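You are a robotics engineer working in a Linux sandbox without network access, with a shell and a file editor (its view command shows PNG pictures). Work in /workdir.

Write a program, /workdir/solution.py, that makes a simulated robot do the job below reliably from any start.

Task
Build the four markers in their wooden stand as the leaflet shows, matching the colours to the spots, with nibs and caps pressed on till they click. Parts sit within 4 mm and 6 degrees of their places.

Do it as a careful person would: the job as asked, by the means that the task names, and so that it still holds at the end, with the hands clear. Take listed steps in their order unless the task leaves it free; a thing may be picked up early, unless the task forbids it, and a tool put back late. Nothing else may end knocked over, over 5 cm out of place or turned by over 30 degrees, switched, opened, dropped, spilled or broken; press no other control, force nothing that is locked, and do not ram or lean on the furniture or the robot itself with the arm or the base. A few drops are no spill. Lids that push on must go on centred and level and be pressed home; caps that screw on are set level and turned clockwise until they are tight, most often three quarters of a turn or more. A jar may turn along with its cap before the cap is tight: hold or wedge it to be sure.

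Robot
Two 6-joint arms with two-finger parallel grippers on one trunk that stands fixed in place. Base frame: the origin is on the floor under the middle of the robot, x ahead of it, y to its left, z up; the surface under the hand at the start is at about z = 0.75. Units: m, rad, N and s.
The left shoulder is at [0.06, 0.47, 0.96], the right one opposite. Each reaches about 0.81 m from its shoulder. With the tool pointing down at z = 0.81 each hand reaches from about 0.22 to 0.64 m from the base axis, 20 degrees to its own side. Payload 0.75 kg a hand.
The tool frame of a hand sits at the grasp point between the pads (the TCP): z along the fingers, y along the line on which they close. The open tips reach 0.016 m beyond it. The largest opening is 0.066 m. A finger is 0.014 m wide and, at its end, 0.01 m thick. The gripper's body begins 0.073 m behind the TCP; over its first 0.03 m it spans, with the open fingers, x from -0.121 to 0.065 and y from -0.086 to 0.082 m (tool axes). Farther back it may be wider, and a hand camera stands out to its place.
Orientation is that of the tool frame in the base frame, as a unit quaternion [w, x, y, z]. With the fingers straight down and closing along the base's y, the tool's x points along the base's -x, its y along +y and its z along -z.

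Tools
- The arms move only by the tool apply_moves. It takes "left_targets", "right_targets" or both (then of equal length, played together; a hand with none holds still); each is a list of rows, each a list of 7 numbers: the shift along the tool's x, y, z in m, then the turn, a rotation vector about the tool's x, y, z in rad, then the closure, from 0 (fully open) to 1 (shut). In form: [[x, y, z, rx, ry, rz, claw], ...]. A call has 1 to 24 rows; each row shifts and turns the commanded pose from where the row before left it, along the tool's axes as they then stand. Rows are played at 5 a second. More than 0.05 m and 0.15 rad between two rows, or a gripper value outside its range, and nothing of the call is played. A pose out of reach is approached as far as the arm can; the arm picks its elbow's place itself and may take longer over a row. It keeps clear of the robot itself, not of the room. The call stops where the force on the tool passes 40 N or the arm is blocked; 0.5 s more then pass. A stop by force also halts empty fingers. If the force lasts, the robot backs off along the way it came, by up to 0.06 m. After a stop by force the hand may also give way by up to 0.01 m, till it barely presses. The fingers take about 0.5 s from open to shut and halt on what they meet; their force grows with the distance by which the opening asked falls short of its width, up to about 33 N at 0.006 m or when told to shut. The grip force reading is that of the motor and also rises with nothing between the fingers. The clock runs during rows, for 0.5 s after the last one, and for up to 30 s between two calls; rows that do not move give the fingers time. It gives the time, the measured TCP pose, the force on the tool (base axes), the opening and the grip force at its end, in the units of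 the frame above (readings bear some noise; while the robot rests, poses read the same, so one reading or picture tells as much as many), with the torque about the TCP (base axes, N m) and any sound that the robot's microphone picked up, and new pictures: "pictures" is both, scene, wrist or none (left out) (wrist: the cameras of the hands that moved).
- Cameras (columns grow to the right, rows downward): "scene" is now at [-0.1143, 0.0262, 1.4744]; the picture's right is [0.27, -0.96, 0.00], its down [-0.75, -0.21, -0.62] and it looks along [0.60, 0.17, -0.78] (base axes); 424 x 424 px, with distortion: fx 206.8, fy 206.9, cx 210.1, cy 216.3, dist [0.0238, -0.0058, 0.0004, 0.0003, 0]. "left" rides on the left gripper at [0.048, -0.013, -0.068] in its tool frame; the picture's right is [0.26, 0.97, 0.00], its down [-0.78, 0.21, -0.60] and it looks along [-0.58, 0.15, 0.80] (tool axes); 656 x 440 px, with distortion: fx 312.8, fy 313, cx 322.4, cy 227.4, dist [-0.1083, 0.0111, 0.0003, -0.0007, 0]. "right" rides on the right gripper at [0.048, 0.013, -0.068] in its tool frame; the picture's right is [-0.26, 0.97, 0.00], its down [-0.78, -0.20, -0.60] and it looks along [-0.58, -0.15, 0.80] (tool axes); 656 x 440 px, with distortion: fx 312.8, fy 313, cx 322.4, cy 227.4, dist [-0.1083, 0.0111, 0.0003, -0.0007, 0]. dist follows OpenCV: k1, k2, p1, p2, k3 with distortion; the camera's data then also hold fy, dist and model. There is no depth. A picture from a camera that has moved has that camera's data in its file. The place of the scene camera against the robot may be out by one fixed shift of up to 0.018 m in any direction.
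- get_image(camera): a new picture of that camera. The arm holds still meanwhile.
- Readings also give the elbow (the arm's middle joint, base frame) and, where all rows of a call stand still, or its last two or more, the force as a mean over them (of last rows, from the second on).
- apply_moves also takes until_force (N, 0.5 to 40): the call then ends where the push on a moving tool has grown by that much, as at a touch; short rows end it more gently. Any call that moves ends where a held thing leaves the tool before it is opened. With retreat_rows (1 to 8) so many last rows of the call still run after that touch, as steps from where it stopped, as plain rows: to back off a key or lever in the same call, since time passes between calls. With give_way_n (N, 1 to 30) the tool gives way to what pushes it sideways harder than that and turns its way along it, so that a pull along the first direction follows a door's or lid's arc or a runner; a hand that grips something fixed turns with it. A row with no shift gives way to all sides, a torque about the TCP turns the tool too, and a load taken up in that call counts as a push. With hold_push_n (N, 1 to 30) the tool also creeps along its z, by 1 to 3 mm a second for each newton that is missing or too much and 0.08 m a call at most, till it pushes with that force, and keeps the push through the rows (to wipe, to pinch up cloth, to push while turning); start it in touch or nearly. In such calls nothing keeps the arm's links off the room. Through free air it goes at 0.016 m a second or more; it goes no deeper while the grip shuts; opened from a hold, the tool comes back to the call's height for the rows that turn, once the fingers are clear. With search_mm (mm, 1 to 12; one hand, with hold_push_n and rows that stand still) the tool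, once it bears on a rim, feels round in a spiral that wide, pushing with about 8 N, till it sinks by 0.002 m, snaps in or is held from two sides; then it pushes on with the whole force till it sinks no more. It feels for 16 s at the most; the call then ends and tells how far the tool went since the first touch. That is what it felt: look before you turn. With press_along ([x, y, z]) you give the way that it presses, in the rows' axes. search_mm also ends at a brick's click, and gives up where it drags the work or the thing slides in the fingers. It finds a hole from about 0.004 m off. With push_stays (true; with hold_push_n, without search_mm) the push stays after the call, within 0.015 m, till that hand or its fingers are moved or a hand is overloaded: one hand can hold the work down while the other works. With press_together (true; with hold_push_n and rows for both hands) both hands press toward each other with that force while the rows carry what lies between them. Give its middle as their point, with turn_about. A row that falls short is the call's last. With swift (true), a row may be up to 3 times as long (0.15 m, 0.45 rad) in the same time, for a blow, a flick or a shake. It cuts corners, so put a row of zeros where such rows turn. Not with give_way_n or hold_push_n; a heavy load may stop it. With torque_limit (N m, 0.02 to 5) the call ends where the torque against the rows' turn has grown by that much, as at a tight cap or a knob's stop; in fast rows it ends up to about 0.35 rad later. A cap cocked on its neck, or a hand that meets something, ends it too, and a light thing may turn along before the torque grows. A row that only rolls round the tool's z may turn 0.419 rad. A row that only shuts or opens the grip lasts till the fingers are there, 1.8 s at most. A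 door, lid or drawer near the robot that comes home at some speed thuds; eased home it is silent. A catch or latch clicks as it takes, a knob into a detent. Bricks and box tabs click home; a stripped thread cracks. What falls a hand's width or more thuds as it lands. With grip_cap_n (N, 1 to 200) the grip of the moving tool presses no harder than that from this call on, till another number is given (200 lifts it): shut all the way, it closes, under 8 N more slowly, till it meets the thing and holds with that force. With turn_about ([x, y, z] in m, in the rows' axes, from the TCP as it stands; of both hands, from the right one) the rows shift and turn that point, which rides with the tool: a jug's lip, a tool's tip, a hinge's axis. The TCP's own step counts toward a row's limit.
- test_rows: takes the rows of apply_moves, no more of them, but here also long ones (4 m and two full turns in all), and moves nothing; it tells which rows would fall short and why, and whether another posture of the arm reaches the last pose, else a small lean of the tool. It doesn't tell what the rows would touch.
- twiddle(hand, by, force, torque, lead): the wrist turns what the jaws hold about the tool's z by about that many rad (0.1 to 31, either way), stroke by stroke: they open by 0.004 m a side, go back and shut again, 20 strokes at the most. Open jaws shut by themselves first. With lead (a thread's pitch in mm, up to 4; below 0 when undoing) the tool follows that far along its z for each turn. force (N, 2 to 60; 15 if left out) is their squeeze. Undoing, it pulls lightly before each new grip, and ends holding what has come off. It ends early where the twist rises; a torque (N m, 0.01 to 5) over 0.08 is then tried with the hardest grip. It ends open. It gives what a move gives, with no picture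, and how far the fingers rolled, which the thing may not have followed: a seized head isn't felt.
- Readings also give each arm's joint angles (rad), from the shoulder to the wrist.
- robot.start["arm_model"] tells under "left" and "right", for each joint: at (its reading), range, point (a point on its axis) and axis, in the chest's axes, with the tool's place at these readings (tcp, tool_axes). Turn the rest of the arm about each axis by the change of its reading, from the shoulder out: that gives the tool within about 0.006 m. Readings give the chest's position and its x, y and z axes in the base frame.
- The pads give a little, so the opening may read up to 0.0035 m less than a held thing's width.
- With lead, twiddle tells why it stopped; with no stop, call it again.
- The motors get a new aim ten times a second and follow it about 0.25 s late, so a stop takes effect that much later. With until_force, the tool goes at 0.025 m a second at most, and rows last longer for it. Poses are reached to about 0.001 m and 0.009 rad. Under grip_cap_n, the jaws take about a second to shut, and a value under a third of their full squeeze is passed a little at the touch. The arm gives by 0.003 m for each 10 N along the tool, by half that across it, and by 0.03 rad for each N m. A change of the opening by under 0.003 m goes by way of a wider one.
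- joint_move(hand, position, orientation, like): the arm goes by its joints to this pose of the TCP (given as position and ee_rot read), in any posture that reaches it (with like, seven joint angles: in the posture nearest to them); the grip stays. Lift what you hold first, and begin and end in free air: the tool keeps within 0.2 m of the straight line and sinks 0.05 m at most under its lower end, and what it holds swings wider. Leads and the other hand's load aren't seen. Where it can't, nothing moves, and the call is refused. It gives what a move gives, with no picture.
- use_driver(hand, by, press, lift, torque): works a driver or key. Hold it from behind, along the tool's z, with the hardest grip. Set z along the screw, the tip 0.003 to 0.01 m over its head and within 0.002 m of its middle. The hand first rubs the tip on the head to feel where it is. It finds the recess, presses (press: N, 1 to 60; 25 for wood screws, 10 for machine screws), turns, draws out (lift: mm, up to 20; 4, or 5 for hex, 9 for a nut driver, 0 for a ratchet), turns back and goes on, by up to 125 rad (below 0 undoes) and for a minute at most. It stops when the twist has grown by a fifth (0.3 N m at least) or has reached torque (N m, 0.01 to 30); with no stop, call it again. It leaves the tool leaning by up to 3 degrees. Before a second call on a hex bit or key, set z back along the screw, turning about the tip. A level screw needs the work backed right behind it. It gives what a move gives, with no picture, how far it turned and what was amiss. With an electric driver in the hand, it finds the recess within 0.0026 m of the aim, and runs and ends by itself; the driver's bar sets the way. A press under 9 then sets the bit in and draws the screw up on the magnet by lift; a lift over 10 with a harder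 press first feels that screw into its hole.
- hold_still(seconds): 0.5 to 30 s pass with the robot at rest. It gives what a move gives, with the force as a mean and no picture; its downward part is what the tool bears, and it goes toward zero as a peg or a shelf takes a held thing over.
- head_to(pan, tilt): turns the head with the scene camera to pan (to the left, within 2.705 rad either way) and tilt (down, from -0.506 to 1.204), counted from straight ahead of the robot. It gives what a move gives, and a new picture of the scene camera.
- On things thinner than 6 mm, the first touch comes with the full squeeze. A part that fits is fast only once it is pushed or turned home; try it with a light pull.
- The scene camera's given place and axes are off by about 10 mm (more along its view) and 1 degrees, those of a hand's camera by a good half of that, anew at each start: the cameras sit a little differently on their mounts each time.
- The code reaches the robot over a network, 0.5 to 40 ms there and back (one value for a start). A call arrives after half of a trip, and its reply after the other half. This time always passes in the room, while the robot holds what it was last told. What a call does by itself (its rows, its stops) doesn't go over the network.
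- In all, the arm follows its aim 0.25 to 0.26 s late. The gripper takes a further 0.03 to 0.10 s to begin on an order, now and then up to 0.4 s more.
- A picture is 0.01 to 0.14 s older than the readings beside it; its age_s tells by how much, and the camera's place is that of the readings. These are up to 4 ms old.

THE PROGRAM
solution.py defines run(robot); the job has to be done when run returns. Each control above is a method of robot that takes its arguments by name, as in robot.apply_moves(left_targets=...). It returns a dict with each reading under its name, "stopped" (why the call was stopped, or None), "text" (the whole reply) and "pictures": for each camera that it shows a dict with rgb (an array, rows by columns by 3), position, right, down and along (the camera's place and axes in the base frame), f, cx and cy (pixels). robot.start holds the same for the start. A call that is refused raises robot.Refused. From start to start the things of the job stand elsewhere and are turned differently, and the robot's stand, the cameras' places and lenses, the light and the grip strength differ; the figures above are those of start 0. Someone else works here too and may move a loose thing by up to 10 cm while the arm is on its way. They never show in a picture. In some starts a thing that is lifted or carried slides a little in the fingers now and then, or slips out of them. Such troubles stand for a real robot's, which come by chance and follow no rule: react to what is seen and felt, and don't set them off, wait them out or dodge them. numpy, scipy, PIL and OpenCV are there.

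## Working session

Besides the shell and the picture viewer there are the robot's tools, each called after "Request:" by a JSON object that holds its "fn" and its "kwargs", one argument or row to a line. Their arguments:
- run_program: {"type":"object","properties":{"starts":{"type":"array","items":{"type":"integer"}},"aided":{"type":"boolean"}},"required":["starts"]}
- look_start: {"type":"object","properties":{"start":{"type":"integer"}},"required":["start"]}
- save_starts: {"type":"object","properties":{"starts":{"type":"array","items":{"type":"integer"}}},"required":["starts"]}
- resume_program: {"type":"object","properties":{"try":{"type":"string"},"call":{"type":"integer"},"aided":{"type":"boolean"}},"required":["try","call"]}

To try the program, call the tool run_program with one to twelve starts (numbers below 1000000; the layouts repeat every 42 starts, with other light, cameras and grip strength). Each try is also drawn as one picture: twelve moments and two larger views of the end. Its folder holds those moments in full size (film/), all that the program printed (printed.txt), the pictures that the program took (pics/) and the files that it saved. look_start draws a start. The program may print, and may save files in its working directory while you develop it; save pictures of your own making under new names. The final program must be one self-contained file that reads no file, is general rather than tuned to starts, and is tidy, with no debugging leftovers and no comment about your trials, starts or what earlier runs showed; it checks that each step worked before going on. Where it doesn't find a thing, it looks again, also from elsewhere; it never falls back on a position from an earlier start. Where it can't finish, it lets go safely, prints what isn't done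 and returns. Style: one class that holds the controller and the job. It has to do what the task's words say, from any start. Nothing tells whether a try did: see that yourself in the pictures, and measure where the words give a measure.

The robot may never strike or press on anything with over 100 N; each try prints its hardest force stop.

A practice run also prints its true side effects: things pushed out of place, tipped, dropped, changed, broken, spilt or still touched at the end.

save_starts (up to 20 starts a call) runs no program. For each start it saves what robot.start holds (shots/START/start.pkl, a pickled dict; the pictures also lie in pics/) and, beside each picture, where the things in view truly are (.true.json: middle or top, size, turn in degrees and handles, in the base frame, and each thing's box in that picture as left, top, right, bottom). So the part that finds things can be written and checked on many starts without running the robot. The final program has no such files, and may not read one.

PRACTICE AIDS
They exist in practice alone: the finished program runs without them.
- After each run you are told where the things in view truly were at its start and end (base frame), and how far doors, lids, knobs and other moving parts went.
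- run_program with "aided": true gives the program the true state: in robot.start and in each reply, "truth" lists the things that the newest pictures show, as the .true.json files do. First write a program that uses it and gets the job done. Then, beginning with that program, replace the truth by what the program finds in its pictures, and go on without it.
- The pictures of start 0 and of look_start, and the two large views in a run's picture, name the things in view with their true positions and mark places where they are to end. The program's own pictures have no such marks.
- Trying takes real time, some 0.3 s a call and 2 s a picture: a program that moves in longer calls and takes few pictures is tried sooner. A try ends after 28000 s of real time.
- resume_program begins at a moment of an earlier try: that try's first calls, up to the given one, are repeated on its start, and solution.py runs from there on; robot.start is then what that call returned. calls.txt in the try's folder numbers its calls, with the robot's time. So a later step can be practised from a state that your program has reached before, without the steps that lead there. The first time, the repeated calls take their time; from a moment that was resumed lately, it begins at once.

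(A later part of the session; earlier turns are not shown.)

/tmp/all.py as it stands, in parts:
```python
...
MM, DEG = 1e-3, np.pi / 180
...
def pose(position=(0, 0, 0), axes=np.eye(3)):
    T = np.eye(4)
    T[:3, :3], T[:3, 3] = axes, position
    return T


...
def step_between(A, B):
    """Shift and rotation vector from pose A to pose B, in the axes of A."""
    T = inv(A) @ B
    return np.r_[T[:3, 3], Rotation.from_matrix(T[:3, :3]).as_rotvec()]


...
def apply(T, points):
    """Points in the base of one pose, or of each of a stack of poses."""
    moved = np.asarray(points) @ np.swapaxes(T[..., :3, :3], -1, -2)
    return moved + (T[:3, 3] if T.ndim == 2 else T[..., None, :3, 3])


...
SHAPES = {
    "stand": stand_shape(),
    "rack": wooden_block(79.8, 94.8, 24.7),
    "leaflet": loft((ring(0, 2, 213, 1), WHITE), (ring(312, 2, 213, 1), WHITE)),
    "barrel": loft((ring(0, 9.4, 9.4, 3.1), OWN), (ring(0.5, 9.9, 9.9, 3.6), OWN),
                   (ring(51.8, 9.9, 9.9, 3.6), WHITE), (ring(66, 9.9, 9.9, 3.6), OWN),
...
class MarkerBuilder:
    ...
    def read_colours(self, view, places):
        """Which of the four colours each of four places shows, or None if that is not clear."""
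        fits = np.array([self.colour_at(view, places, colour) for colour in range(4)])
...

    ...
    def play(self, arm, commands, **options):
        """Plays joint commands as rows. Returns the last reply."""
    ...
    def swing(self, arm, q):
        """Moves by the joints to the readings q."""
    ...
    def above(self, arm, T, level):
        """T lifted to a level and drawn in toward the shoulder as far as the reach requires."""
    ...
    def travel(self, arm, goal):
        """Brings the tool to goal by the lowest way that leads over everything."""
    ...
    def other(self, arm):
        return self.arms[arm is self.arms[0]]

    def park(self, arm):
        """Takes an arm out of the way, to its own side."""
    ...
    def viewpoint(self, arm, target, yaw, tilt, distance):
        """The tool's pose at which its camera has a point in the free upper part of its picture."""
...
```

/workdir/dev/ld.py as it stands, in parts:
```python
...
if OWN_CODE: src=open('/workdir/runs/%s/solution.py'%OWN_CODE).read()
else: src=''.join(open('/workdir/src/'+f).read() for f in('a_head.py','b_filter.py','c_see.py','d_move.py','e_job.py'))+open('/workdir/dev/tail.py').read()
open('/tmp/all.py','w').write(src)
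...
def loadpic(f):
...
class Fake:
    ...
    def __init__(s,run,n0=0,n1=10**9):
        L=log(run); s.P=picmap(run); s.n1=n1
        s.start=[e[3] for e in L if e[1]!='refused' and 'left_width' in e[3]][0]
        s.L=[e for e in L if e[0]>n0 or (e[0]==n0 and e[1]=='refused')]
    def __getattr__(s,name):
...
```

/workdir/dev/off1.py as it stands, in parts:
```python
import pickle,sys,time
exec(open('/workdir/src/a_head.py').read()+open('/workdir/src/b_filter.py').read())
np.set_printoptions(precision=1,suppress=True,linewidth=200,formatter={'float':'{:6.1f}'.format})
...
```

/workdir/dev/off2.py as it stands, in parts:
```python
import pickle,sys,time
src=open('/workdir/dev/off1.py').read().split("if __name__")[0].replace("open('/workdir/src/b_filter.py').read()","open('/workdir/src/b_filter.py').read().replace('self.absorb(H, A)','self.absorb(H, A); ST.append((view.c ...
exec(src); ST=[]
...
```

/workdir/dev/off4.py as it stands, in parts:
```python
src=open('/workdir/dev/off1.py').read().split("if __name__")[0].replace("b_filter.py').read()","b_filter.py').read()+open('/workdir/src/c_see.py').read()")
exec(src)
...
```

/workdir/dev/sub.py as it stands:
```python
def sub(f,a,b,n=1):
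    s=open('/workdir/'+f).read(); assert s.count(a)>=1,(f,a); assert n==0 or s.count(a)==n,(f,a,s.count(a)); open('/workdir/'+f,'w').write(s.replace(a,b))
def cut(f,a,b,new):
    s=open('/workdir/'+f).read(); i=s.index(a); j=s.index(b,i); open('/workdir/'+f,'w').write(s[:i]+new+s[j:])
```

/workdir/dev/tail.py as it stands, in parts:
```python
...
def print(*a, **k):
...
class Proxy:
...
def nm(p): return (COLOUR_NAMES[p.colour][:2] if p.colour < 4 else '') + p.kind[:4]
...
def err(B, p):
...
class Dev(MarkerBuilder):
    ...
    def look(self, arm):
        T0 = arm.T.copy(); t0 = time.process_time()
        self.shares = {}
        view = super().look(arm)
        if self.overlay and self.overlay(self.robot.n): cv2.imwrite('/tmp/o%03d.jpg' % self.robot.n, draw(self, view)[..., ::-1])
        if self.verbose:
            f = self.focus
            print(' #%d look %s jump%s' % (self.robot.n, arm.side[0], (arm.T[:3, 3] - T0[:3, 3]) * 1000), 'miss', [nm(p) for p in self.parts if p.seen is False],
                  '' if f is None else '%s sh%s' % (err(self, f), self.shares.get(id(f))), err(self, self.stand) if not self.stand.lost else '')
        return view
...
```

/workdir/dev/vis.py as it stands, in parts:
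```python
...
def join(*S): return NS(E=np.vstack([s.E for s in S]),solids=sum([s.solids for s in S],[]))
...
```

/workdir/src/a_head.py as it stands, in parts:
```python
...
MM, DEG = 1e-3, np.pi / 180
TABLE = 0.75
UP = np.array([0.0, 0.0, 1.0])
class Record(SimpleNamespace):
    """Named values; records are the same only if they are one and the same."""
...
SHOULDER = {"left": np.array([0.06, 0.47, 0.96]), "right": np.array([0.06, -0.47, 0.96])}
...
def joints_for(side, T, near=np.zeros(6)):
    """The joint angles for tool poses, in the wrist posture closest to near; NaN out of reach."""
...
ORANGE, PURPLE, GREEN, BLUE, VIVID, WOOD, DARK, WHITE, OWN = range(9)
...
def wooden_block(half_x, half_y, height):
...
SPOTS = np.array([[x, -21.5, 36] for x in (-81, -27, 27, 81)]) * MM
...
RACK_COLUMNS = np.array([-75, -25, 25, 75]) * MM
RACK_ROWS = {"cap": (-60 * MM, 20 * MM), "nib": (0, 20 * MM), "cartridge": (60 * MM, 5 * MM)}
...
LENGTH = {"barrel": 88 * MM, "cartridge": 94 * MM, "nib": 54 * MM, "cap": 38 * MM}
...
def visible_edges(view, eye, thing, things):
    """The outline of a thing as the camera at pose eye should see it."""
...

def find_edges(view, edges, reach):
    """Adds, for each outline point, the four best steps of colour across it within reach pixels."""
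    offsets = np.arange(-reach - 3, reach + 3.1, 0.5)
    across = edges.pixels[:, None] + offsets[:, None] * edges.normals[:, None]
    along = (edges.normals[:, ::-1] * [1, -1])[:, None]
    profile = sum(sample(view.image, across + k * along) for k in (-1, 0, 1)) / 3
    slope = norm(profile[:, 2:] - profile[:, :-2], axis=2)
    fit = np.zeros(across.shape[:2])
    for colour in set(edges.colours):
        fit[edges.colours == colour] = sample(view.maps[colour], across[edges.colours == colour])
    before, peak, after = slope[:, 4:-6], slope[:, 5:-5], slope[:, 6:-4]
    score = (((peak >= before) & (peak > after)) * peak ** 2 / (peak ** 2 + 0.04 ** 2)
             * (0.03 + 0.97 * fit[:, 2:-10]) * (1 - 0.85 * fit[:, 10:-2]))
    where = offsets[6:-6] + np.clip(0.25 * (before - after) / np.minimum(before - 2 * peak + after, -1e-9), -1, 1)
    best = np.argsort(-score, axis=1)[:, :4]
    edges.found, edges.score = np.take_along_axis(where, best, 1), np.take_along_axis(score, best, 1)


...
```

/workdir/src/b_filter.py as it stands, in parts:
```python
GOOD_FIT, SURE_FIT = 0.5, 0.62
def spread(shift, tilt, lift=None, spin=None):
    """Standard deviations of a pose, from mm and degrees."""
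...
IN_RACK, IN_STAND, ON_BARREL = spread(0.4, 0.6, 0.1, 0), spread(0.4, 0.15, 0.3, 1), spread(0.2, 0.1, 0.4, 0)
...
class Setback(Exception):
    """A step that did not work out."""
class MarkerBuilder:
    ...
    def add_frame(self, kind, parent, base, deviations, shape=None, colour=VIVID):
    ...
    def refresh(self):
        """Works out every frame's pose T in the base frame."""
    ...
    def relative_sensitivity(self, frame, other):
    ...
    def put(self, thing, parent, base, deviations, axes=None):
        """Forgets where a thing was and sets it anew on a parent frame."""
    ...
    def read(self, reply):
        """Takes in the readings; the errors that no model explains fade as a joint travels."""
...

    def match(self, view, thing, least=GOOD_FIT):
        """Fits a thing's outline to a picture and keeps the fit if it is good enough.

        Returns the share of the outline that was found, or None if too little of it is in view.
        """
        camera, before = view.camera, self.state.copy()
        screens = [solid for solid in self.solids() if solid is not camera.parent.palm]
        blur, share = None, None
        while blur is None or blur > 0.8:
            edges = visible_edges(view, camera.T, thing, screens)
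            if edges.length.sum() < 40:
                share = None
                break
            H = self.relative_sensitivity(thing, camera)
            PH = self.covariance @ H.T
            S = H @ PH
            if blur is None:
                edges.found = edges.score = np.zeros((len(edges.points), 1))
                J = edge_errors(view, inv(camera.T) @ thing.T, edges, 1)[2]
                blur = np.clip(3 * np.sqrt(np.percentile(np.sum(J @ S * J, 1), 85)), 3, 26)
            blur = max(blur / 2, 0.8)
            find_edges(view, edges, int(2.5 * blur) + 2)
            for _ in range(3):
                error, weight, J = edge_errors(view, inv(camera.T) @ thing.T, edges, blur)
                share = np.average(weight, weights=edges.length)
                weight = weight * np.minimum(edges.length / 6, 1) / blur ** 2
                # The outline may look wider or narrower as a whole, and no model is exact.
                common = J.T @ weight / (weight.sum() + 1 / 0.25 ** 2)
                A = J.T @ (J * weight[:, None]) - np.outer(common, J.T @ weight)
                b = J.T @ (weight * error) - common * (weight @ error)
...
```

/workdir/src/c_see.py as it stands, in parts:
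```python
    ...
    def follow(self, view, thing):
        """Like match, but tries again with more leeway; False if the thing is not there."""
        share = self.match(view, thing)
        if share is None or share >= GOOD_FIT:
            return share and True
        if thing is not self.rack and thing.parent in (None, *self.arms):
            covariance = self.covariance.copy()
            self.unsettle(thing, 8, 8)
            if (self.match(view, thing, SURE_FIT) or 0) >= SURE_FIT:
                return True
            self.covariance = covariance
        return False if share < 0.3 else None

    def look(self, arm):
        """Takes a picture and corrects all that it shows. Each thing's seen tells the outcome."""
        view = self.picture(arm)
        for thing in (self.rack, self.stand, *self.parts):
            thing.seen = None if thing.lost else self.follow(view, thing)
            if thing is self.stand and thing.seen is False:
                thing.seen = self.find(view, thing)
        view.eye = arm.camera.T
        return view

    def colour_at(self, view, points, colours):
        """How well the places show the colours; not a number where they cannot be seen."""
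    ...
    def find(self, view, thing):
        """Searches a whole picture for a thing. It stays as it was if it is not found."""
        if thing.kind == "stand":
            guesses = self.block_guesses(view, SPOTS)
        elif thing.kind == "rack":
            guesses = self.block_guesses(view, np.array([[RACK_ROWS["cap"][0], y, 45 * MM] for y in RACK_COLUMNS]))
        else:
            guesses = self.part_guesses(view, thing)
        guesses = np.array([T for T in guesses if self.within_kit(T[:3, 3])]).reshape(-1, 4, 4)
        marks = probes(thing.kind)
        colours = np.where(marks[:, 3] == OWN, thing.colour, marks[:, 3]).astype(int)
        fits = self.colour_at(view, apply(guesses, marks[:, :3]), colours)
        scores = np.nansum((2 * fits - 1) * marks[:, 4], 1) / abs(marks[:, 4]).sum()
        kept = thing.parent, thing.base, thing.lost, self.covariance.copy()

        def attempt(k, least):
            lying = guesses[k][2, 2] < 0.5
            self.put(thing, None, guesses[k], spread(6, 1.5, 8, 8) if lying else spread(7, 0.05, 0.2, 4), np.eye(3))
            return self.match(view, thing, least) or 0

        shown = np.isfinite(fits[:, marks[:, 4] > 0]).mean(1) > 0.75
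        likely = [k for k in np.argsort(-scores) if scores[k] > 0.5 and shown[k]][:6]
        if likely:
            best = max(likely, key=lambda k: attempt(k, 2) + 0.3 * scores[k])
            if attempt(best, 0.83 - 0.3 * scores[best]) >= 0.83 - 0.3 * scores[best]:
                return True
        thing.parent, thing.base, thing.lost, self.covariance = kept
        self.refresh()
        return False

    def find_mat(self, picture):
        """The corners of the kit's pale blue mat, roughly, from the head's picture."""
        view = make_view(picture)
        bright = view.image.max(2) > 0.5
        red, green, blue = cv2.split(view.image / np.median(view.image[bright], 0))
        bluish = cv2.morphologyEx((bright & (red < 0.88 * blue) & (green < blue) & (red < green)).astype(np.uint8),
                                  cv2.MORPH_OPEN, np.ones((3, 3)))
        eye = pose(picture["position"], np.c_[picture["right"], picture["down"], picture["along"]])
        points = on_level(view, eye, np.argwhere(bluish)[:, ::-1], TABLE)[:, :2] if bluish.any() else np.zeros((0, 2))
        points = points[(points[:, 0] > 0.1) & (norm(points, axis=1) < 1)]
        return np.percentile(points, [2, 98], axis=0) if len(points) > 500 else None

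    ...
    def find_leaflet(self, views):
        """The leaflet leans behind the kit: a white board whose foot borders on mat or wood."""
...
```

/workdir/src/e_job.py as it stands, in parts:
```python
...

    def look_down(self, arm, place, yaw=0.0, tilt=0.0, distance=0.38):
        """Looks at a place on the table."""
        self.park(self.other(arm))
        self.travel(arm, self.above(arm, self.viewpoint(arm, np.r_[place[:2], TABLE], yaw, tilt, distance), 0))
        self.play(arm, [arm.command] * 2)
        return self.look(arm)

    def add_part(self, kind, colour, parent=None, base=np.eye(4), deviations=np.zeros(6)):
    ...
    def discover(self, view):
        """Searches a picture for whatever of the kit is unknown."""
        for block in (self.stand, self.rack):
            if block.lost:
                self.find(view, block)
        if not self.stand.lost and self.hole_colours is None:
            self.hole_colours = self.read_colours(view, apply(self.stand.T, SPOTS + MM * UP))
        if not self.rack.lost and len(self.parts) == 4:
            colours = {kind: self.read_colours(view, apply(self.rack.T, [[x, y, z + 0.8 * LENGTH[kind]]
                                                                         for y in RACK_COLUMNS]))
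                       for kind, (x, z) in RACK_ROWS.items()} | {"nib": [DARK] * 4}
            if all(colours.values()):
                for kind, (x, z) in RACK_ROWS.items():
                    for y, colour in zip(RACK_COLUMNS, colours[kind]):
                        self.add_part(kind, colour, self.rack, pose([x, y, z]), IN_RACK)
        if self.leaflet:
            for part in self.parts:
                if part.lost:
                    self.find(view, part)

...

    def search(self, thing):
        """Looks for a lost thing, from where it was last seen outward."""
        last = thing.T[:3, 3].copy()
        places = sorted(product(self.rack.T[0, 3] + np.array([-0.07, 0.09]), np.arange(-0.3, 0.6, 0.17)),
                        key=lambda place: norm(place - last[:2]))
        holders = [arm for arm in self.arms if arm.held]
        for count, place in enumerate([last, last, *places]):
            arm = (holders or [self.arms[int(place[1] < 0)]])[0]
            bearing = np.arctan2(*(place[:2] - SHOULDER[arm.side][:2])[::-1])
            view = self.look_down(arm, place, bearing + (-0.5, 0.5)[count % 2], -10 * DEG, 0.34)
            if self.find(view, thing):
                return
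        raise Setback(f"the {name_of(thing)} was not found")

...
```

View /tmp/m.png

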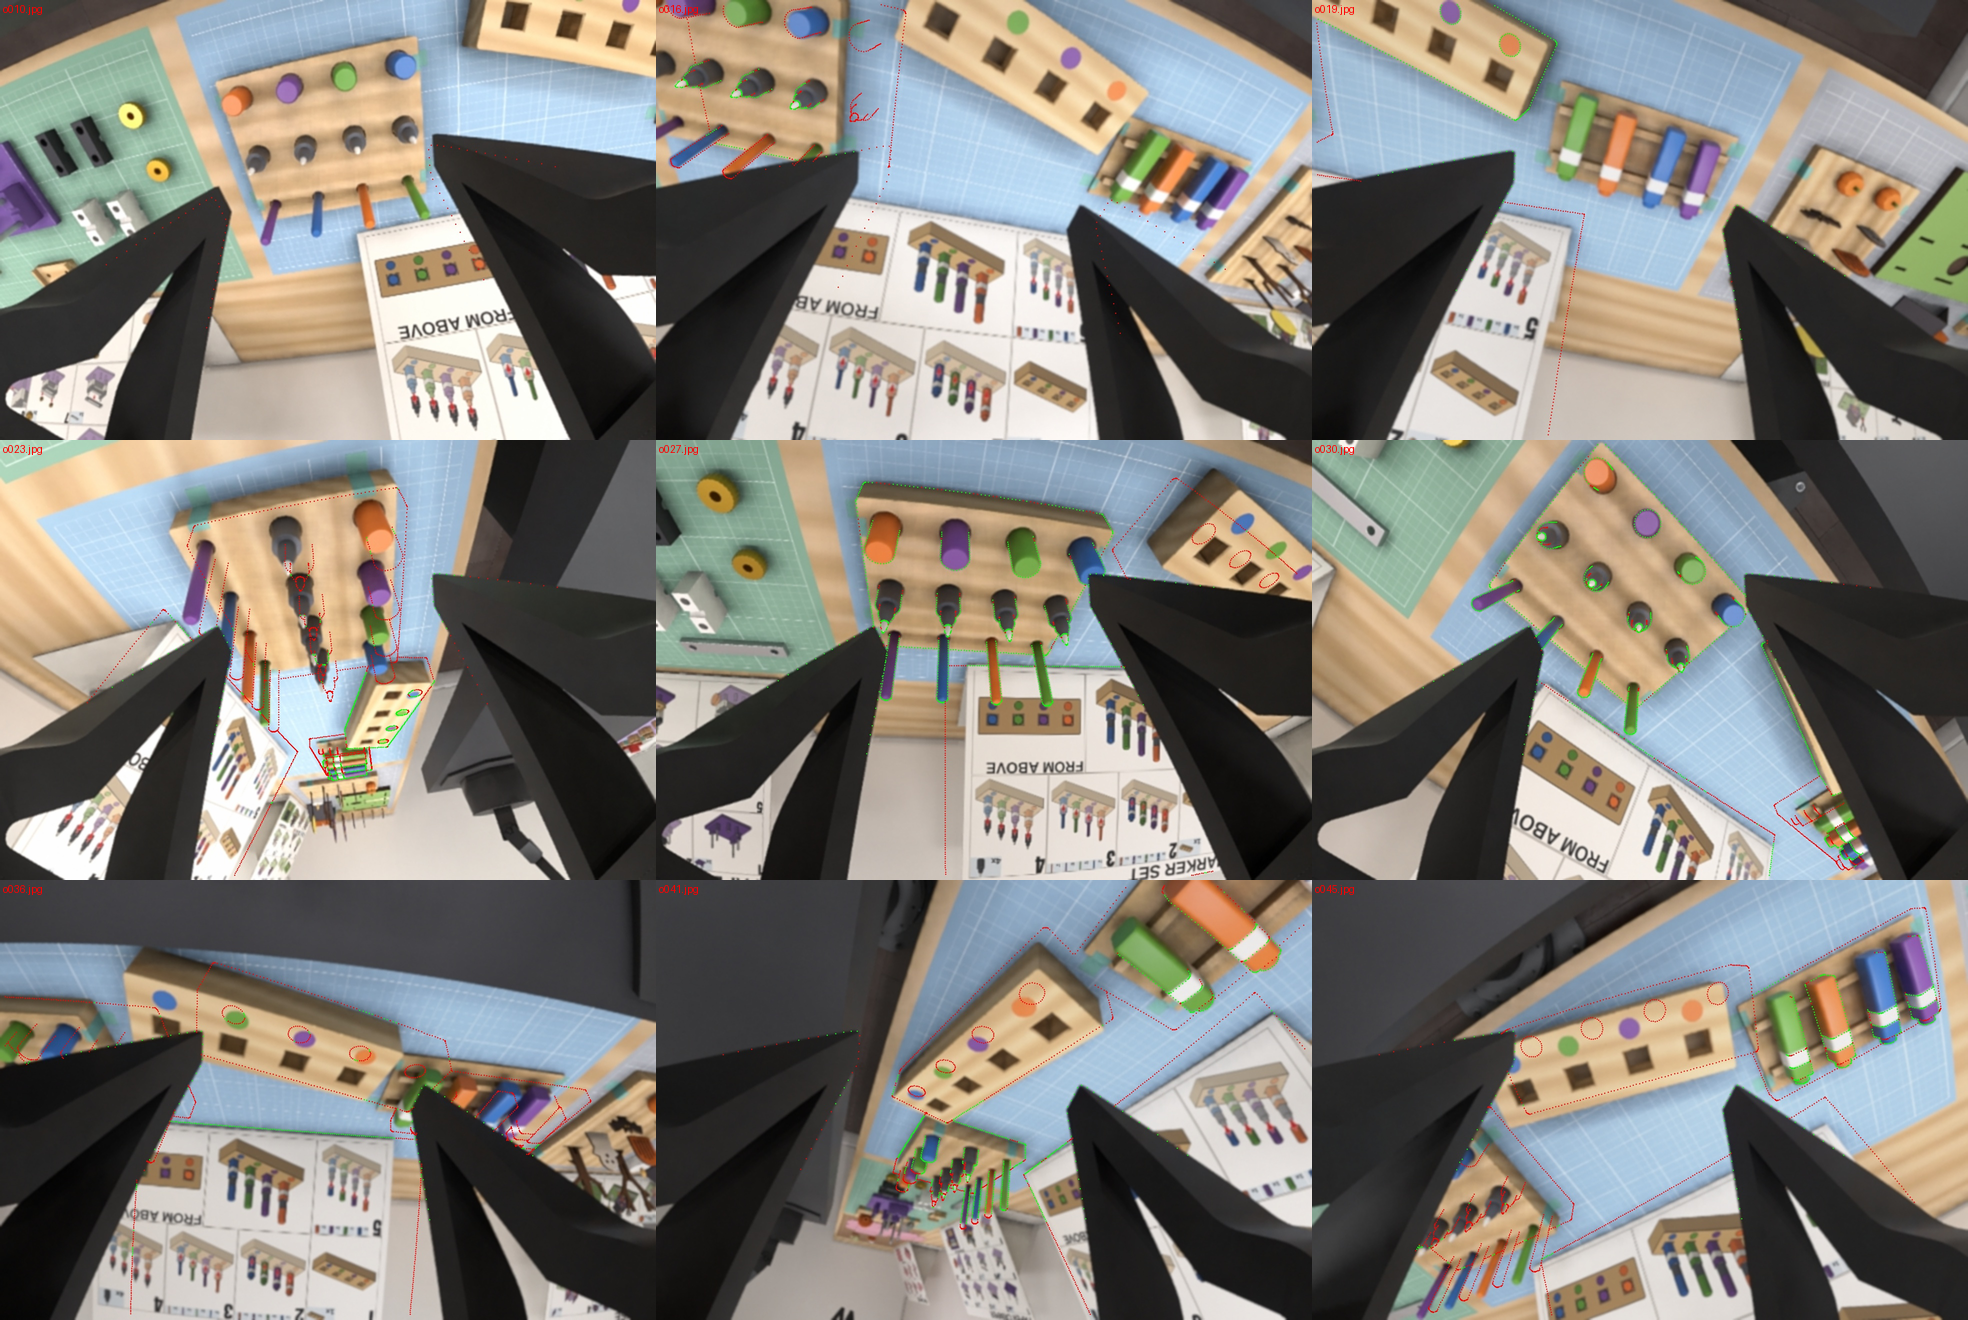

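```bash
cd /workdir; python - <<'E'
import sys; sys.path.insert(0,'dev')
from sub import *
sub('src/b_filter.py','''    def match(self, view, thing, least=GOOD_FIT):
        """Fits a thing's outline to a picture and keeps the fit if it is good enough.
''','''    def doubt(self, thing, camera):
        """The standard deviation, across the line of sight, of where a camera expects a thing."""
        H, sight = self.relative_sensitivity(thing, camera)[:3], (inv(thing.T) @ camera.T)[:3, 3]
        H = np.cross(sight / norm(sight), H.T).T
        return np.sqrt(np.linalg.eigvalsh(H @ self.covariance @ H.T)[-1])

    def match(self, view, thing, least=GOOD_FIT, guess=None):
        """Fits a thing's outline to a picture, from a guessed pose if given, and keeps a good fit.
''')
sub('src/b_filter.py','''        blur, share = None, None
''','''        blur, share = None, None
        if guess is not None:
            H = self.relative_sensitivity(thing, camera)
            PH = self.covariance @ H.T
            self.state = before + PH @ solve(H @ PH + np.diag(spread(1, 1) ** 2), step_between(thing.T, guess))
            self.refresh()
            blur = 20
''')
sub('src/c_see.py','''        share = self.match(view, thing)
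        if share is None or''','''        if norm(thing.T[:3, 3] - view.camera.T[:3, 3]) > 0.48 or self.doubt(thing, view.camera) > 7 * MM:
            return None
        share = self.match(view, thing)
        if share is None or''')
cut('src/c_see.py','''        for thing in (self.rack, self.stand, *self.parts):
            thing.seen''','''        view.eye =''','''        for block in (self.rack, self.stand):
            block.seen = None if block.lost else self.follow(view, block)
            if block.lost or block.seen is False or self.doubt(block, arm.camera) > 7 * MM:
                block.seen = self.find(view, block) or block.seen
        for part in self.parts:
            part.seen = None if part.lost else self.follow(view, part)
''')
cut('src/c_see.py','''        fits = self.colour_at(view, apply(guesses''','''    def find_mat''','''        if thing is self.stand and self.hole_colours:
            colours[:4] = self.hole_colours
        fits = self.colour_at(view, apply(guesses, marks[:, :3]), colours)
        scores = np.nansum((2 * fits - 1) * marks[:, 4], 1) / abs(marks[:, 4]).sum()
        shown = np.isfinite(fits[:, marks[:, 4] > 0]).mean(1) > 0.9
        likely = [k for k in np.argsort(-scores) if scores[k] > 0.5 and shown[k]][:4]
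        kept = thing.parent, thing.base, thing.lost, self.covariance.copy()

        def attempt(k, anew, keep):
            if anew:
                lying = guesses[k][2, 2] < 0.5
                self.put(thing, None, guesses[k], spread(80, 1.5, 8, 20) if lying else spread(80, 0.05, 0.2, 20),
                         np.eye(3))
            least = 0.83 - 0.3 * scores[k]
            return (self.match(view, thing, least if keep else np.inf, guesses[k]) or 0) - least

        for anew in [True] if thing.lost or thing in self.parts else [False, True][:1 + (thing is self.stand)]:
            if likely and attempt(max(likely, key=lambda k: attempt(k, anew, False)), anew, True) >= 0:
                return True
        thing.parent, thing.base, thing.lost, self.covariance = kept
        self.refresh()
        return False

''')
sub('src/e_job.py','''        for block in (self.stand, self.rack):
            if block.lost:
                self.find(view, block)
        if not self.stand.lost and self.hole_colours is None:''','''        if self.stand.seen and self.hole_colours is None:''')
sub('src/e_job.py','if not self.rack.lost and len(self.parts) == 4:','if self.rack.seen and len(self.parts) == 4:')
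sub('dev/tail.py','''    def match(self, view, thing, least=GOOD_FIT):
        s = super().match(view, thing, least)
''','''    def match(self, view, thing, least=GOOD_FIT, guess=None):
        s = super().match(view, thing, least, guess)
        if self.verbose > 2: print('      match', nm(thing), 'least %.2f' % least, guess is not None, s and round(float(s), 2))
''')
sub('dev/tail.py',"'miss', [nm(p) for p in self.parts if p.seen is False],","'R%s S%s n%d' % (*('?YN'[(t.seen is not None) + (t.seen is False)] for t in (self.rack, self.stand)), sum(bool(p.seen) for p in self.parts)), 'miss', [nm(p) for p in self.parts if p.seen is False],")
E
cat > dev/rs.py <<'E'
# replays the survey pictures of runs with the current vision code
from ld import *
V=int(os.environ.get('V',0))
for run in sys.argv[1:]:
    F=Fake(run); R=Proxy(F); B=Dev(R); B.verbose=V; B.saving=False; B.overlay=lambda n:bool(os.environ.get('O'))
    B.stand,B.rack=(B.add_frame(k,None,pose(),np.zeros(6),SHAPES[k]) for k in("stand","rack")); B.stand.lost=B.rack.lost=True
    for c in range(4): B.add_part('barrel',c)
    views=[]; out=[]; t0=time.process_time()
    while F.L and len(views)<int(os.environ.get('N',14)):
        n,name,k,m=F.L[0]
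        if name=='refused': F.L.pop(0); continue
        if name=='head_to': B.mat=B.find_mat(R.head_to()['pictures']['scene']); continue
        if name!='get_image': B.read(getattr(R,name)()); continue
        arm=B.arms[k['camera']=='right']; v=B.look(arm); views.append(v)
        for f in arm.fingers: f.seen=f.seen or (B.match(v,f) or 0)>=GOOD_FIT
        B.discover(v)
        if len(views)>=2 and not(B.leaflet or B.stand.lost or B.rack.lost): B.find_leaflet(views)
        out.append(arm.side[0]+':'+'R'*bool(B.rack.seen)+'S'*bool(B.stand.seen)+'-'+''.join(nm(p)[0] for p in [B.stand,B.rack]+B.parts[:4] if p.lost)+('' if B.hole_colours else 'H')+('' if len(B.parts)>4 else 'P'))
    print(run,' '.join(out),'cpu %.0f'%(time.process_time()-t0)); print('    ',' '.join(err(B,p).split(' z')[0] for p in [B.stand]+B.parts[:5]), 'sd',np.sqrt(np.diag(B.covariance)[B.stand.slots][:2])*1000)
E
cd dev; python rs.py 021_start{1,6,38,15,43,51,27,32}
```

```text
021_start1 r:R-sopgbH l:S-opgb l:- r:R- l:S- l:- r:- r:- r:R- l:S- l:S- l:S- cpu 15
     stan e[-0.8 -4.4 -0.0] orbarr e[0.6 -2.3 1.2] pubarr e[0.6 -1.9 2.1] grbarr e[0.3 -2.7 0.9] blbarr e[0.7 -2.4 1.9] orcap e[35.9 -12.8 0.1] sd [6.0 4.0]
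021_start6 r:R-sopgbH l:S-opgb l:-o r:R-o l:S-o r:RS- r:RS- r:RS- l:RS- l:RS- l:RS- cpu 10
     stan e[0.0 -2.6 -0.1] orbarr e[2.2 -0.6 -3.5] pubarr e[2.4 -0.7 -3.2] grbarr e[1.4 -2.0 -1.7] blbarr e[2.0 -1.3 -2.1] orcap e[-0.6 -2.1 0.1] sd [0.8 0.9]
021_start38 r:R-sopgbH l:S-opgb l:- r:RS- r:RS- r:RS- l:RS- l:RS- l:S- cpu 10
     stan e[12.5 -8.1 0.0] orbarr e[14.2 -6.9 -0.8] pubarr e[14.8 -6.9 -0.7] grbarr e[13.9 -7.6 -0.1] blbarr e[14.5 -6.7 -0.4] orcap e[11.3 -6.6 0.1] sd [0.9 1.0]
021_start15 r:R-sopgbH l:-sopgbH l:-sopgbH r:RS-opgb r:RS-opgb r:RS-opgb l:S-opgb l:S-pgb l:RS- cpu 13
     stan e[-1.6 1.5 -0.1] orbarr e[-0.7 1.5 0.5] pubarr e[-0.3 2.4 -0.8] grbarr e[5.4 5.8 -11.4] blbarr e[0.2 2.6 -0.9] orcap e[-3.2 2.2 0.2] sd [0.8 0.9]
021_start43 r:R-sopgbH l:S-opgb l:- r:RS- r:RS- r:RS- l:RS- l:RS- l:RS- cpu 11
     stan e[3.8 0.9 -0.0] orbarr e[2.6 1.7 0.1] pubarr e[1.1 1.9 1.9] grbarr e[2.7 0.9 0.4] blbarr e[1.9 1.5 0.9] orcap e[5.9 0.1 0.2] sd [0.8 0.8]
021_start51 r:R-sopgbH l:S-opgb l:- r:RS- r:RS- r:RS- l:RS- l:RS- l:RS- cpu 12
     stan e[-3.3 -1.8 -0.0] orbarr e[-2.1 -1.9 1.0] pubarr e[-1.6 -1.1 0.9] grbarr e[-2.4 -0.8 0.2] blbarr e[-1.7 -1.3 1.0] orcap e[-4.7 -1.3 0.2] sd [0.9 0.9]
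021_start27 r:R-sopgbH l:S-opgb l:- r:R- r:R- r:R- l:S- l:RS- l:RS- cpu 11
     stan e[4.8 -4.4 0.1] orbarr e[5.8 -4.5 0.9] pubarr e[6.6 -4.0 0.8] grbarr e[6.0 -4.1 0.6] blbarr e[6.4 -4.1 1.0] orcap e[2.7 -2.6 0.1] sd [1.0 1.0]
021_start32 r:R-sopgbH l:S-opgb l:- r:RS- r:RS- r:RS- l:RS- l:S- l:RS- cpu 13
     stan e[2.8 1.6 -0.0] orbarr e[2.8 2.0 1.3] pubarr e[3.5 1.8 2.3] grbarr e[2.4 1.5 1.6] blbarr e[2.7 1.4 1.9] orcap e[1.9 2.2 0.1] sd [0.8 1.0]
```

```bash
cd /workdir/dev; rm -f /tmp/o*.jpg; O=1 V=3 python rs.py 021_start1 | grep -v "match ..\(cap\|cart\)\|match nib" | cut -c1-150; cd ..; python mont.py /tmp/m.png 4 0.37 0 /tmp/o*.jpg
```

```text
      match rack least inf True 0.66
      match rack least inf True 0.66
      match rack least inf True 0.66
      match rack least inf True 0.51
      match rack least 0.53 True 0.66
      match stan least inf True 0.34
      match stan least inf True 0.26
      match stan least inf True 0.39
      match stan least inf True 0.27
      match stan least 0.65 True 0.39
 #10 look r jump[18.9 5.4 -0.8] RY S? n0 miss []  
      match fing least 0.50 False 0.88
      match fing least 0.50 False 0.85
      match stan least inf True 0.88
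      match stan least inf True 0.88
      match stan least inf True 0.66
      match stan least inf True 0.66
      match stan least 0.56 True 0.88
 #16 look l jump[-5.6 -5.3 -2.9] R? SY n0 miss []  stan e[-6.2 -3.0 0.0] z0 t0
      match fing least 0.50 False 0.89
      match fing least 0.50 False 0.86
 #19 look l jump[0.0 0.0 0.0] R? S? n0 miss []  stan e[-1.6 -0.4 0.0] z0 t0
      match orbarr least inf True 0.67
      match orbarr least inf True 0.67
      match orbarr least inf True 0.68
      match orbarr least inf True 0.33
      match orbarr least 0.53 True 0.67
      match pubarr least inf True 0.81
      match pubarr least inf True 0.81
      match pubarr least inf True 0.81
      match pubarr least inf True 0.81
      match pubarr least 0.53 True 0.81
      match grbarr least inf True 0.81
      match grbarr least inf True 0.81
      match grbarr least inf True 0.8
      match grbarr least inf True 0.81
      match grbarr least 0.55 True 0.81
      match blbarr least inf True 0.77
      match blbarr least inf True 0.76
      match blbarr least inf True 0.76
      match blbarr least inf True 0.76
      match blbarr least 0.53 True 0.77
      match rack least 0.50 False 0.73
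      match stan least inf True 0.0
      match stan least inf True 0.0
      match stan least inf True 0.0
      match stan least 0.68 True 0.0
      match stan least inf True 0.25
      match stan least inf True 0.25
      match stan least inf True 0.25
      match stan least 0.68 True 0.25
 #24 look r jump[4.6 -5.8 2.0] RY S? n4 miss ['orcap', 'pucap', 'grcap', 'nib']  stan e[-2.3 -1.7 -0.0] z0 t0
      match stan least 0.50 False 0.89
 #30 look l jump[-0.0 -0.1 0.2] R? SY n0 miss []  stan e[-2.1 -2.2 -0.0] z0 t0
      match orbarr least 0.50 False 0.7
      match pubarr least 0.50 False 0.82
      match grbarr least 0.50 False 0.8
      match blbarr least 0.50 False 0.79
 #33 look l jump[1.3 -0.4 0.4] R? S? n4 miss []  stan e[-0.9 -5.3 -0.0] z0 t0
      match rack least 0.50 False 0.0
 #38 look r jump[-0.4 0.8 3.1] RN S? n12 miss []  stan e[-0.9 -5.3 -0.0] z0 t0
      match rack least 0.50 False 0.47
 #43 look r jump[15.4 -6.4 -1.4] R? S? n11 miss ['blcap']  stan e[-0.9 -5.3 -0.0] z0 t0
      match rack least 0.50 False 0.81
 #46 look r jump[-1.5 1.1 1.0] RY S? n11 miss []  stan e[-0.9 -5.3 -0.0] z0 t0
      match stan least 0.50 False 0.88
      match orbarr least 0.50 False 0.75
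      match pubarr least 0.50 False 0.8
      match grbarr least 0.50 False 0.82
      match blbarr least 0.50 False 0.79
 #52 look l jump[-0.6 0.8 -0.1] R? SY n4 miss []  stan e[-1.9 -5.0 -0.0] z0 t0
      match stan least 0.50 False 0.88
      match orbarr least 0.50 False None
      match pubarr least 0.50 False None
      match grbarr least 0.50 False None
      match blbarr least 0.50 False None
 #57 look l jump[1.0 0.6 0.7] R? SY n0 miss []  stan e[-0.5 -2.5 -0.0] z0 t0
      match stan least 0.50 False 0.88
      match orbarr least 0.50 False 0.83
      match pubarr least 0.50 False None
      match grbarr least 0.50 False 0.86
      match blbarr least 0.50 False 0.78
 #61 look l jump[-0.5 -1.6 0.4] R? SY n3 miss []  stan e[-0.8 -4.4 -0.0] z0 t0
021_start1 r:R-sopgbH l:S-opgb l:- r:R- l:S- l:- r:- r:- r:R- l:S- l:S- l:S- cpu 20
     stan e[-0.8 -4.4 -0.0] orbarr e[0.6 -2.3 1.2] pubarr e[0.6 -1.9 2.1] grbarr e[0.3 -2.7 0.9] blbarr e[0.7 -2.4 1.9] orcap e[35.9 -12.8 0.1] sd [6.
```

View /tmp/m.png

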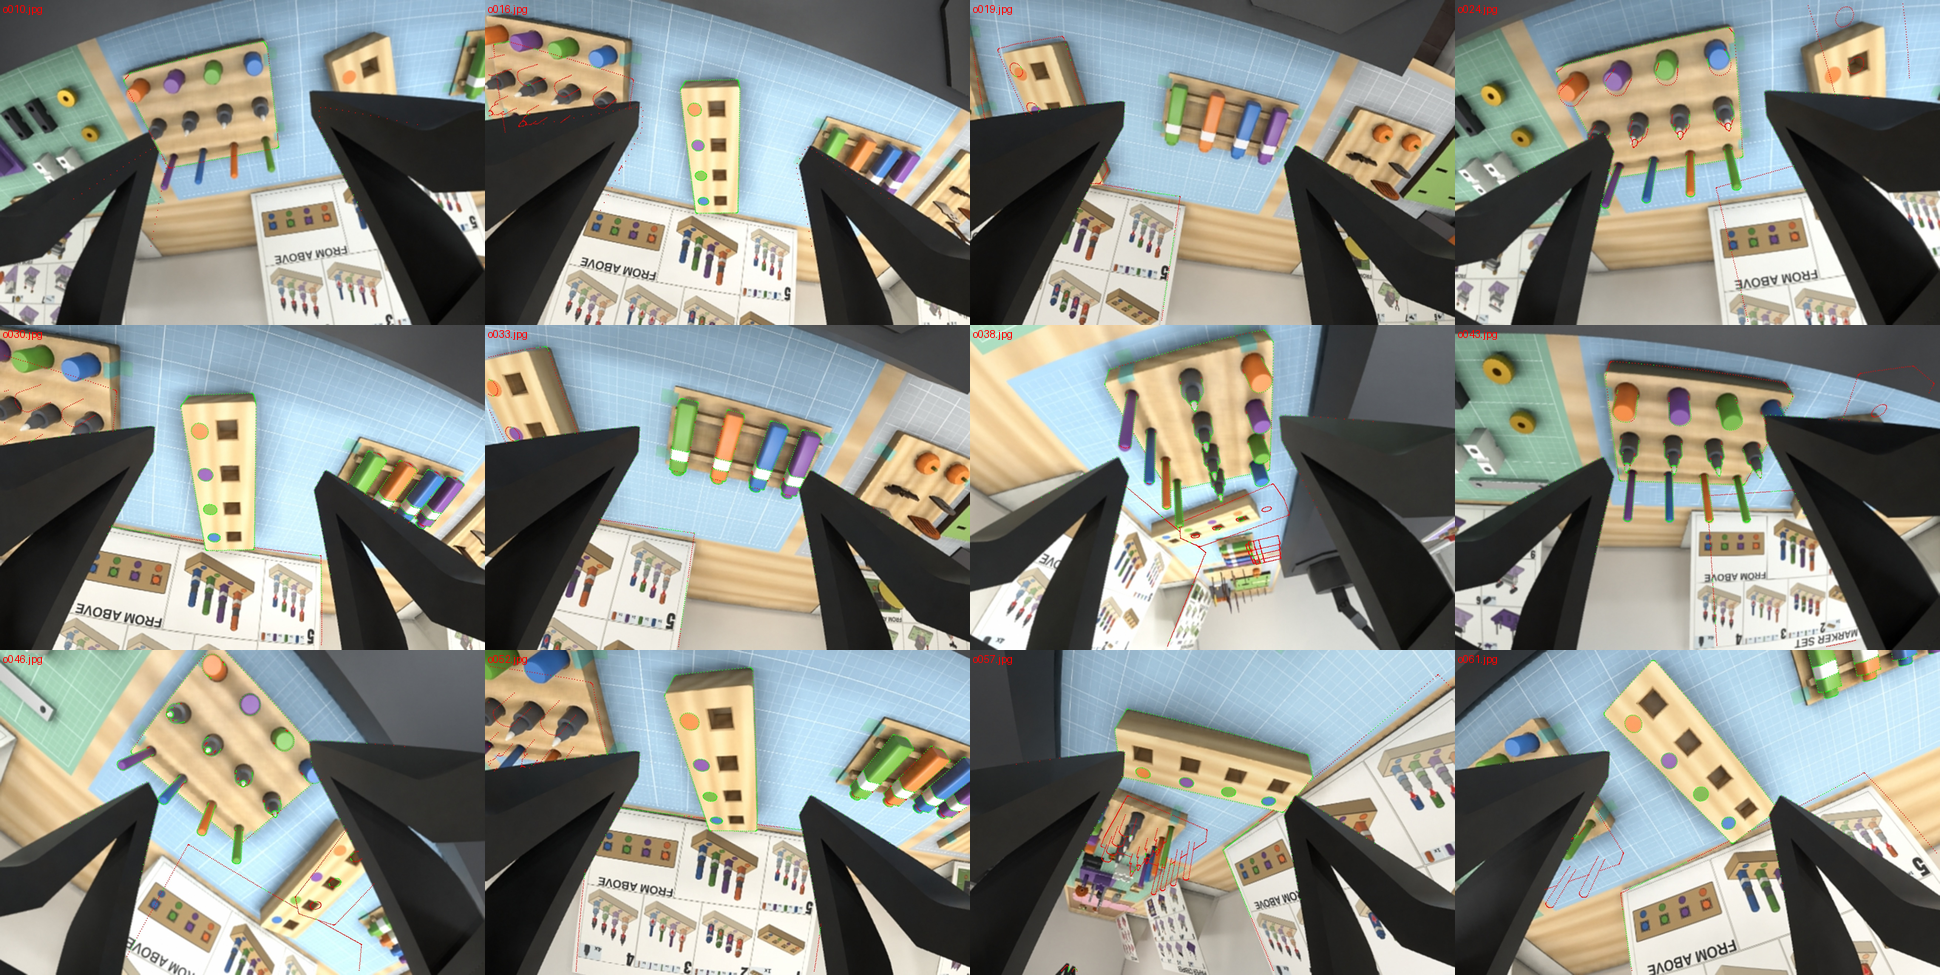

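```bash
cd /workdir; python - <<'E'
import sys; sys.path.insert(0,'dev')
from sub import *
sub('src/a_head.py','''def find_edges(view, edges, reach):''','''def group_edges(view, eye, group, things):
    """The outlines of several things as one, in the axes of the first."""
    members = [visible_edges(view, eye, thing, things) for thing in group]
    for edges, thing in zip(members, group):
        edges.points = apply(inv(group[0].T) @ thing.T, edges.points)
    return Record(**{key: np.concatenate([vars(edges)[key] for edges in members]) for key in vars(members[0])})


def find_edges(view, edges, reach):''')
sub('src/b_filter.py','''            edges = visible_edges(view, camera.T, thing, screens)
            if edges.length''','''            # While the search is wide, the parts that a thing bears help to hold it on course.
            borne = [part for part in self.parts if part.parent is thing and (blur or 0) > 5]
            edges = group_edges(view, camera.T, [thing, *borne], screens)
            if edges.length''')
sub('src/b_filter.py','''                blur = np.clip(3 * np.sqrt(np.percentile(np.sum(J @ S * J, 1), 85)), 3, 26)
''','''                blur = np.clip(3 * np.sqrt(np.percentile(np.sum(J @ S * J, 1), 85)), 3, 26)
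                continue
''')
cut('src/e_job.py','''    def look_down(''','''    def search(self, thing):''','''    def look_down(self, arm, place, yaw=0.0, tilt=0.0, distance=0.34):
        """Looks at a place on the table, more aslant than asked if the reach requires it."""
        self.park(self.other(arm))
        for more in np.arange(0, 41, 5) * DEG:
            T = self.viewpoint(arm, np.r_[place[:2], TABLE], yaw, tilt + more, distance)
            if joints_for(arm.side, T)[2] > 0.5:
                break
        self.travel(arm, self.above(arm, T, 0))
        self.play(arm, [arm.command] * 2)
        return self.look(arm)

    def look_at(self, arm, place, swerve, tilt, distance=0.31):
        """Like look_down, with swerve and tilt in degrees from the arm's own direction."""
        bearing = np.arctan2(*(place[:2] - SHOULDER[arm.side][:2])[::-1])
        return self.look_down(arm, place, bearing + swerve * DEG, tilt * DEG, distance)

    def add_kit(self):
        self.stand, self.rack = (self.add_frame(kind, None, pose(), np.zeros(6), SHAPES[kind])
                                 for kind in ("stand", "rack"))
        self.parts = [self.add_frame("barrel", None, pose(), np.zeros(6), SHAPES["barrel"], colour)
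                      for colour in range(4)]
        self.parts += [self.add_frame(kind, self.rack, pose([x, y, z]), IN_RACK, SHAPES[kind],
                                      DARK if kind == "nib" else VIVID)
                       for kind, (x, z) in RACK_ROWS.items() for y in RACK_COLUMNS]
        for thing in (self.stand, self.rack, *self.parts):
            thing.lost, thing.hole, thing.failures = thing.parent is None, None, 0
        self.refresh()

    def discover(self, view):
        """Searches a picture for whatever of the kit is unknown."""
        for finger in view.camera.parent.fingers:
            finger.seen = finger.seen or (self.match(view, finger) or 0) >= GOOD_FIT
        if self.stand.seen and self.hole_colours is None:
            self.hole_colours = self.read_colours(view, apply(self.stand.T, SPOTS + MM * UP))
        for kind in RACK_ROWS:
            row = [part for part in self.parts if part.kind == kind and part.colour == VIVID]
            if row and self.rack.seen:
                tops = np.array([apply(part.T, 0.8 * LENGTH[kind] * UP) for part in row])
                for part, colour in zip(row, self.read_colours(view, tops) or ()):
                    part.colour = colour
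        for part in self.parts:
            if part.lost and self.leaflet:
                self.find(view, part)

    def scan(self, arm, y, found):
        """Looks at the mat around one side coordinate until found() holds. Returns the last view."""
        for shift, distance in (((-2, 0), 36), ((-8, 0), 33), ((4, 0), 33), ((-2, 5), 29), ((-2, -5), 29),
                                ((-10, 6), 33), ((-10, -6), 33), ((6, 6), 33), ((6, -6), 33)):
            place = np.array([self.mat[:, 0].mean(), y]) + np.array(shift) / 100
            view = self.look_down(arm, place, distance=distance / 100)
            self.discover(view)
            if found():
                return view
        raise Setback("a part of the kit was not found")

    def survey(self):
        """Finds the kit, and learns the errors of both arms from several views of it."""
        left, right = self.arms
        for arm in self.arms:
            self.swing(arm, joints_for(arm.side, self.above(arm, arm.T, 1.05)))
        self.mat = self.find_mat(self.robot.start["pictures"]["scene"])
        for pan, tilt in ((0.15, 0.9), (0.5, 0.8), (-0.2, 1.0)):
            if self.mat is None:
                self.park(left)
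                self.mat = self.find_mat(self.robot.head_to(pan=pan, tilt=tilt)["pictures"]["scene"])
        if self.mat is None:
            raise Setback("the kit's mat was not found")
        self.add_kit()
        views = [self.scan(right, self.mat[0, 1] + 0.11, lambda: all(part.colour != VIVID for part in self.parts))]
        for swerve, tilt in ((-35, 20), (35, 20)):
            self.look_at(right, self.rack.T[:3, 3], swerve, tilt)
        views.append(self.scan(left, self.mat[:, 1].mean(), lambda: self.hole_colours))
        self.find_leaflet(views)
        for swerve, tilt in ((-35, 20), (35, 20)):
            self.look_at(left, self.stand.T[:3, 3], swerve, tilt)
        self.scan(left, self.mat[1, 1] - 0.12, lambda: not any(part.lost for part in self.parts))
        barrels = np.array([apply(part.T, part.shape.middle) for part in self.parts[:4]])
        self.tray = self.add_frame("tray", None, pose([*barrels[:, :2].mean(0), TABLE]), np.zeros(6),
                                   wooden_block(55, np.ptp(barrels[:, 1]) / 2 / MM + 35, 15))
        self.refresh()
        for arm, block in ((left, self.rack), (right, self.stand)):
            for swerve in (0, 25, -25):
                self.look_at(arm, block.T[:3, 3], swerve, 0, 0.33)
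                if block.seen:
                    break

''')
sub('src/e_job.py','''            bearing = np.arctan2(*(place[:2] - SHOULDER[arm.side][:2])[::-1])
            view = self.look_down(arm, place, bearing + (-0.5, 0.5)[count % 2], -10 * DEG, 0.34)
''','''            view = self.look_at(arm, np.array(place), (-30, 30)[count % 2], -10, 0.34)
''')
sub('dev/rs.py','''    B.stand,B.rack=(B.add_frame(k,None,pose(),np.zeros(6),SHAPES[k]) for k in("stand","rack")); B.stand.lost=B.rack.lost=True
    for c in range(4): B.add_part('barrel',c)
''','''    B.add_kit(); B.mat=B.find_mat(loadpic('/workdir/runs/%s/pics/000_scene.png'%run))
''')
sub('dev/rs.py','''        for f in arm.fingers: f.seen=f.seen or (B.match(v,f) or 0)>=GOOD_FIT
''','')
sub('dev/rs.py',"('' if len(B.parts)>4 else 'P')","('P' if any(p.colour==VIVID for p in B.parts) else '')")
sub('dev/ld.py','''        s.L=[e for e in L if e[0]>n0''','''        if os.path.exists('/workdir/runs/%s/pics/000_scene.png'%run): s.start=dict(s.start,pictures={'scene':loadpic('/workdir/runs/%s/pics/000_scene.png'%run)})
        s.L=[e for e in L if e[0]>n0''')
E
cd dev; python rs.py 021_start{1,6,38,15,43,51,27,32}
```

```text
021_start1 r:R-sopgbH l:S-opgb l:- r:R- l:S- l:- r:RS- r:S- r:RS- l:S- l:S- l:S- cpu 22
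     stan e[-0.3 -4.5 -0.0] orbarr e[0.9 -2.4 1.2] pubarr e[0.8 -2.1 2.1] grbarr e[0.6 -2.9 0.9] blbarr e[1.0 -2.6 1.9] orcap e[29.2 -10.2 0.1] sd [6.2 4.0]
021_start6 r:R-sopgbH l:S-opgb l:-o r:R-o l:S-o r:RS- r:RS- r:RS- l:RS- l:RS- l:RS- cpu 21
     stan e[0.1 -2.5 -0.1] orbarr e[2.2 -0.6 -3.5] pubarr e[2.4 -0.6 -3.2] grbarr e[1.5 -1.9 -1.7] blbarr e[2.0 -1.3 -2.1] orcap e[-0.5 -2.1 0.1] sd [0.8 0.9]
021_start38 r:R-sopgbH l:S-opgb l:- r:RS- r:RS- r:RS- l:RS- l:RS- l:S- cpu 16
     stan e[12.5 -8.2 -0.0] orbarr e[14.2 -7.0 -0.8] pubarr e[14.8 -7.0 -0.7] grbarr e[13.8 -7.6 -0.1] blbarr e[14.5 -6.7 -0.4] orcap e[11.2 -6.5 0.1] sd [0.9 1.0]
021_start15 r:R-sopgbH l:-sopgbH l:-sopgbH r:RS-opgb r:RS-opgb r:RS-opgb l:S-ogb l:S-gb l:RS- cpu 12
     stan e[-1.5 1.3 -0.1] orbarr e[-0.4 1.2 0.4] pubarr e[-0.2 1.6 -0.3] grbarr e[5.4 5.3 -11.1] blbarr e[0.5 2.3 -0.9] orcap e[-3.3 2.0 0.2] sd [0.8 0.8]
021_start43 r:R-sopgbH l:S-opgb l:- r:RS- r:RS- r:RS- l:RS- l:RS- l:RS- cpu 10
     stan e[3.7 0.7 -0.0] orbarr e[2.6 1.5 0.0] pubarr e[1.1 1.7 1.8] grbarr e[2.7 0.7 0.3] blbarr e[1.9 1.3 0.8] orcap e[5.8 -0.1 0.2] sd [0.8 0.8]
021_start51 r:R-sopgbH l:S-opgb l:- r:RS- r:RS- r:RS- l:RS- l:RS- l:RS- cpu 10
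     stan e[-3.5 -1.4 -0.0] orbarr e[-2.4 -1.6 0.9] pubarr e[-2.0 -0.9 0.8] grbarr e[-2.7 -0.5 0.1] blbarr e[-2.1 -1.0 0.9] orcap e[-4.7 -0.9 0.2] sd [0.9 0.9]
021_start27 r:R-sopgbH l:S-opgb l:- r:R- r:R- r:R- l:S- l:RS- l:RS- cpu 10
     stan e[4.8 -4.3 0.1] orbarr e[5.8 -4.4 0.9] pubarr e[6.6 -3.9 0.8] grbarr e[5.9 -4.0 0.6] blbarr e[6.4 -4.0 1.0] orcap e[2.6 -2.5 0.1] sd [1.0 1.0]
021_start32 r:R-sopgbH l:S-opgb l:- r:RS- r:RS- r:RS- l:RS- l:S- l:RS- cpu 11
     stan e[2.7 1.5 -0.0] orbarr e[2.8 1.9 1.3] pubarr e[3.5 1.7 2.2] grbarr e[2.4 1.5 1.5] blbarr e[2.7 1.4 1.9] orcap e[1.8 2.1 0.2] sd [0.8 1.0]
```

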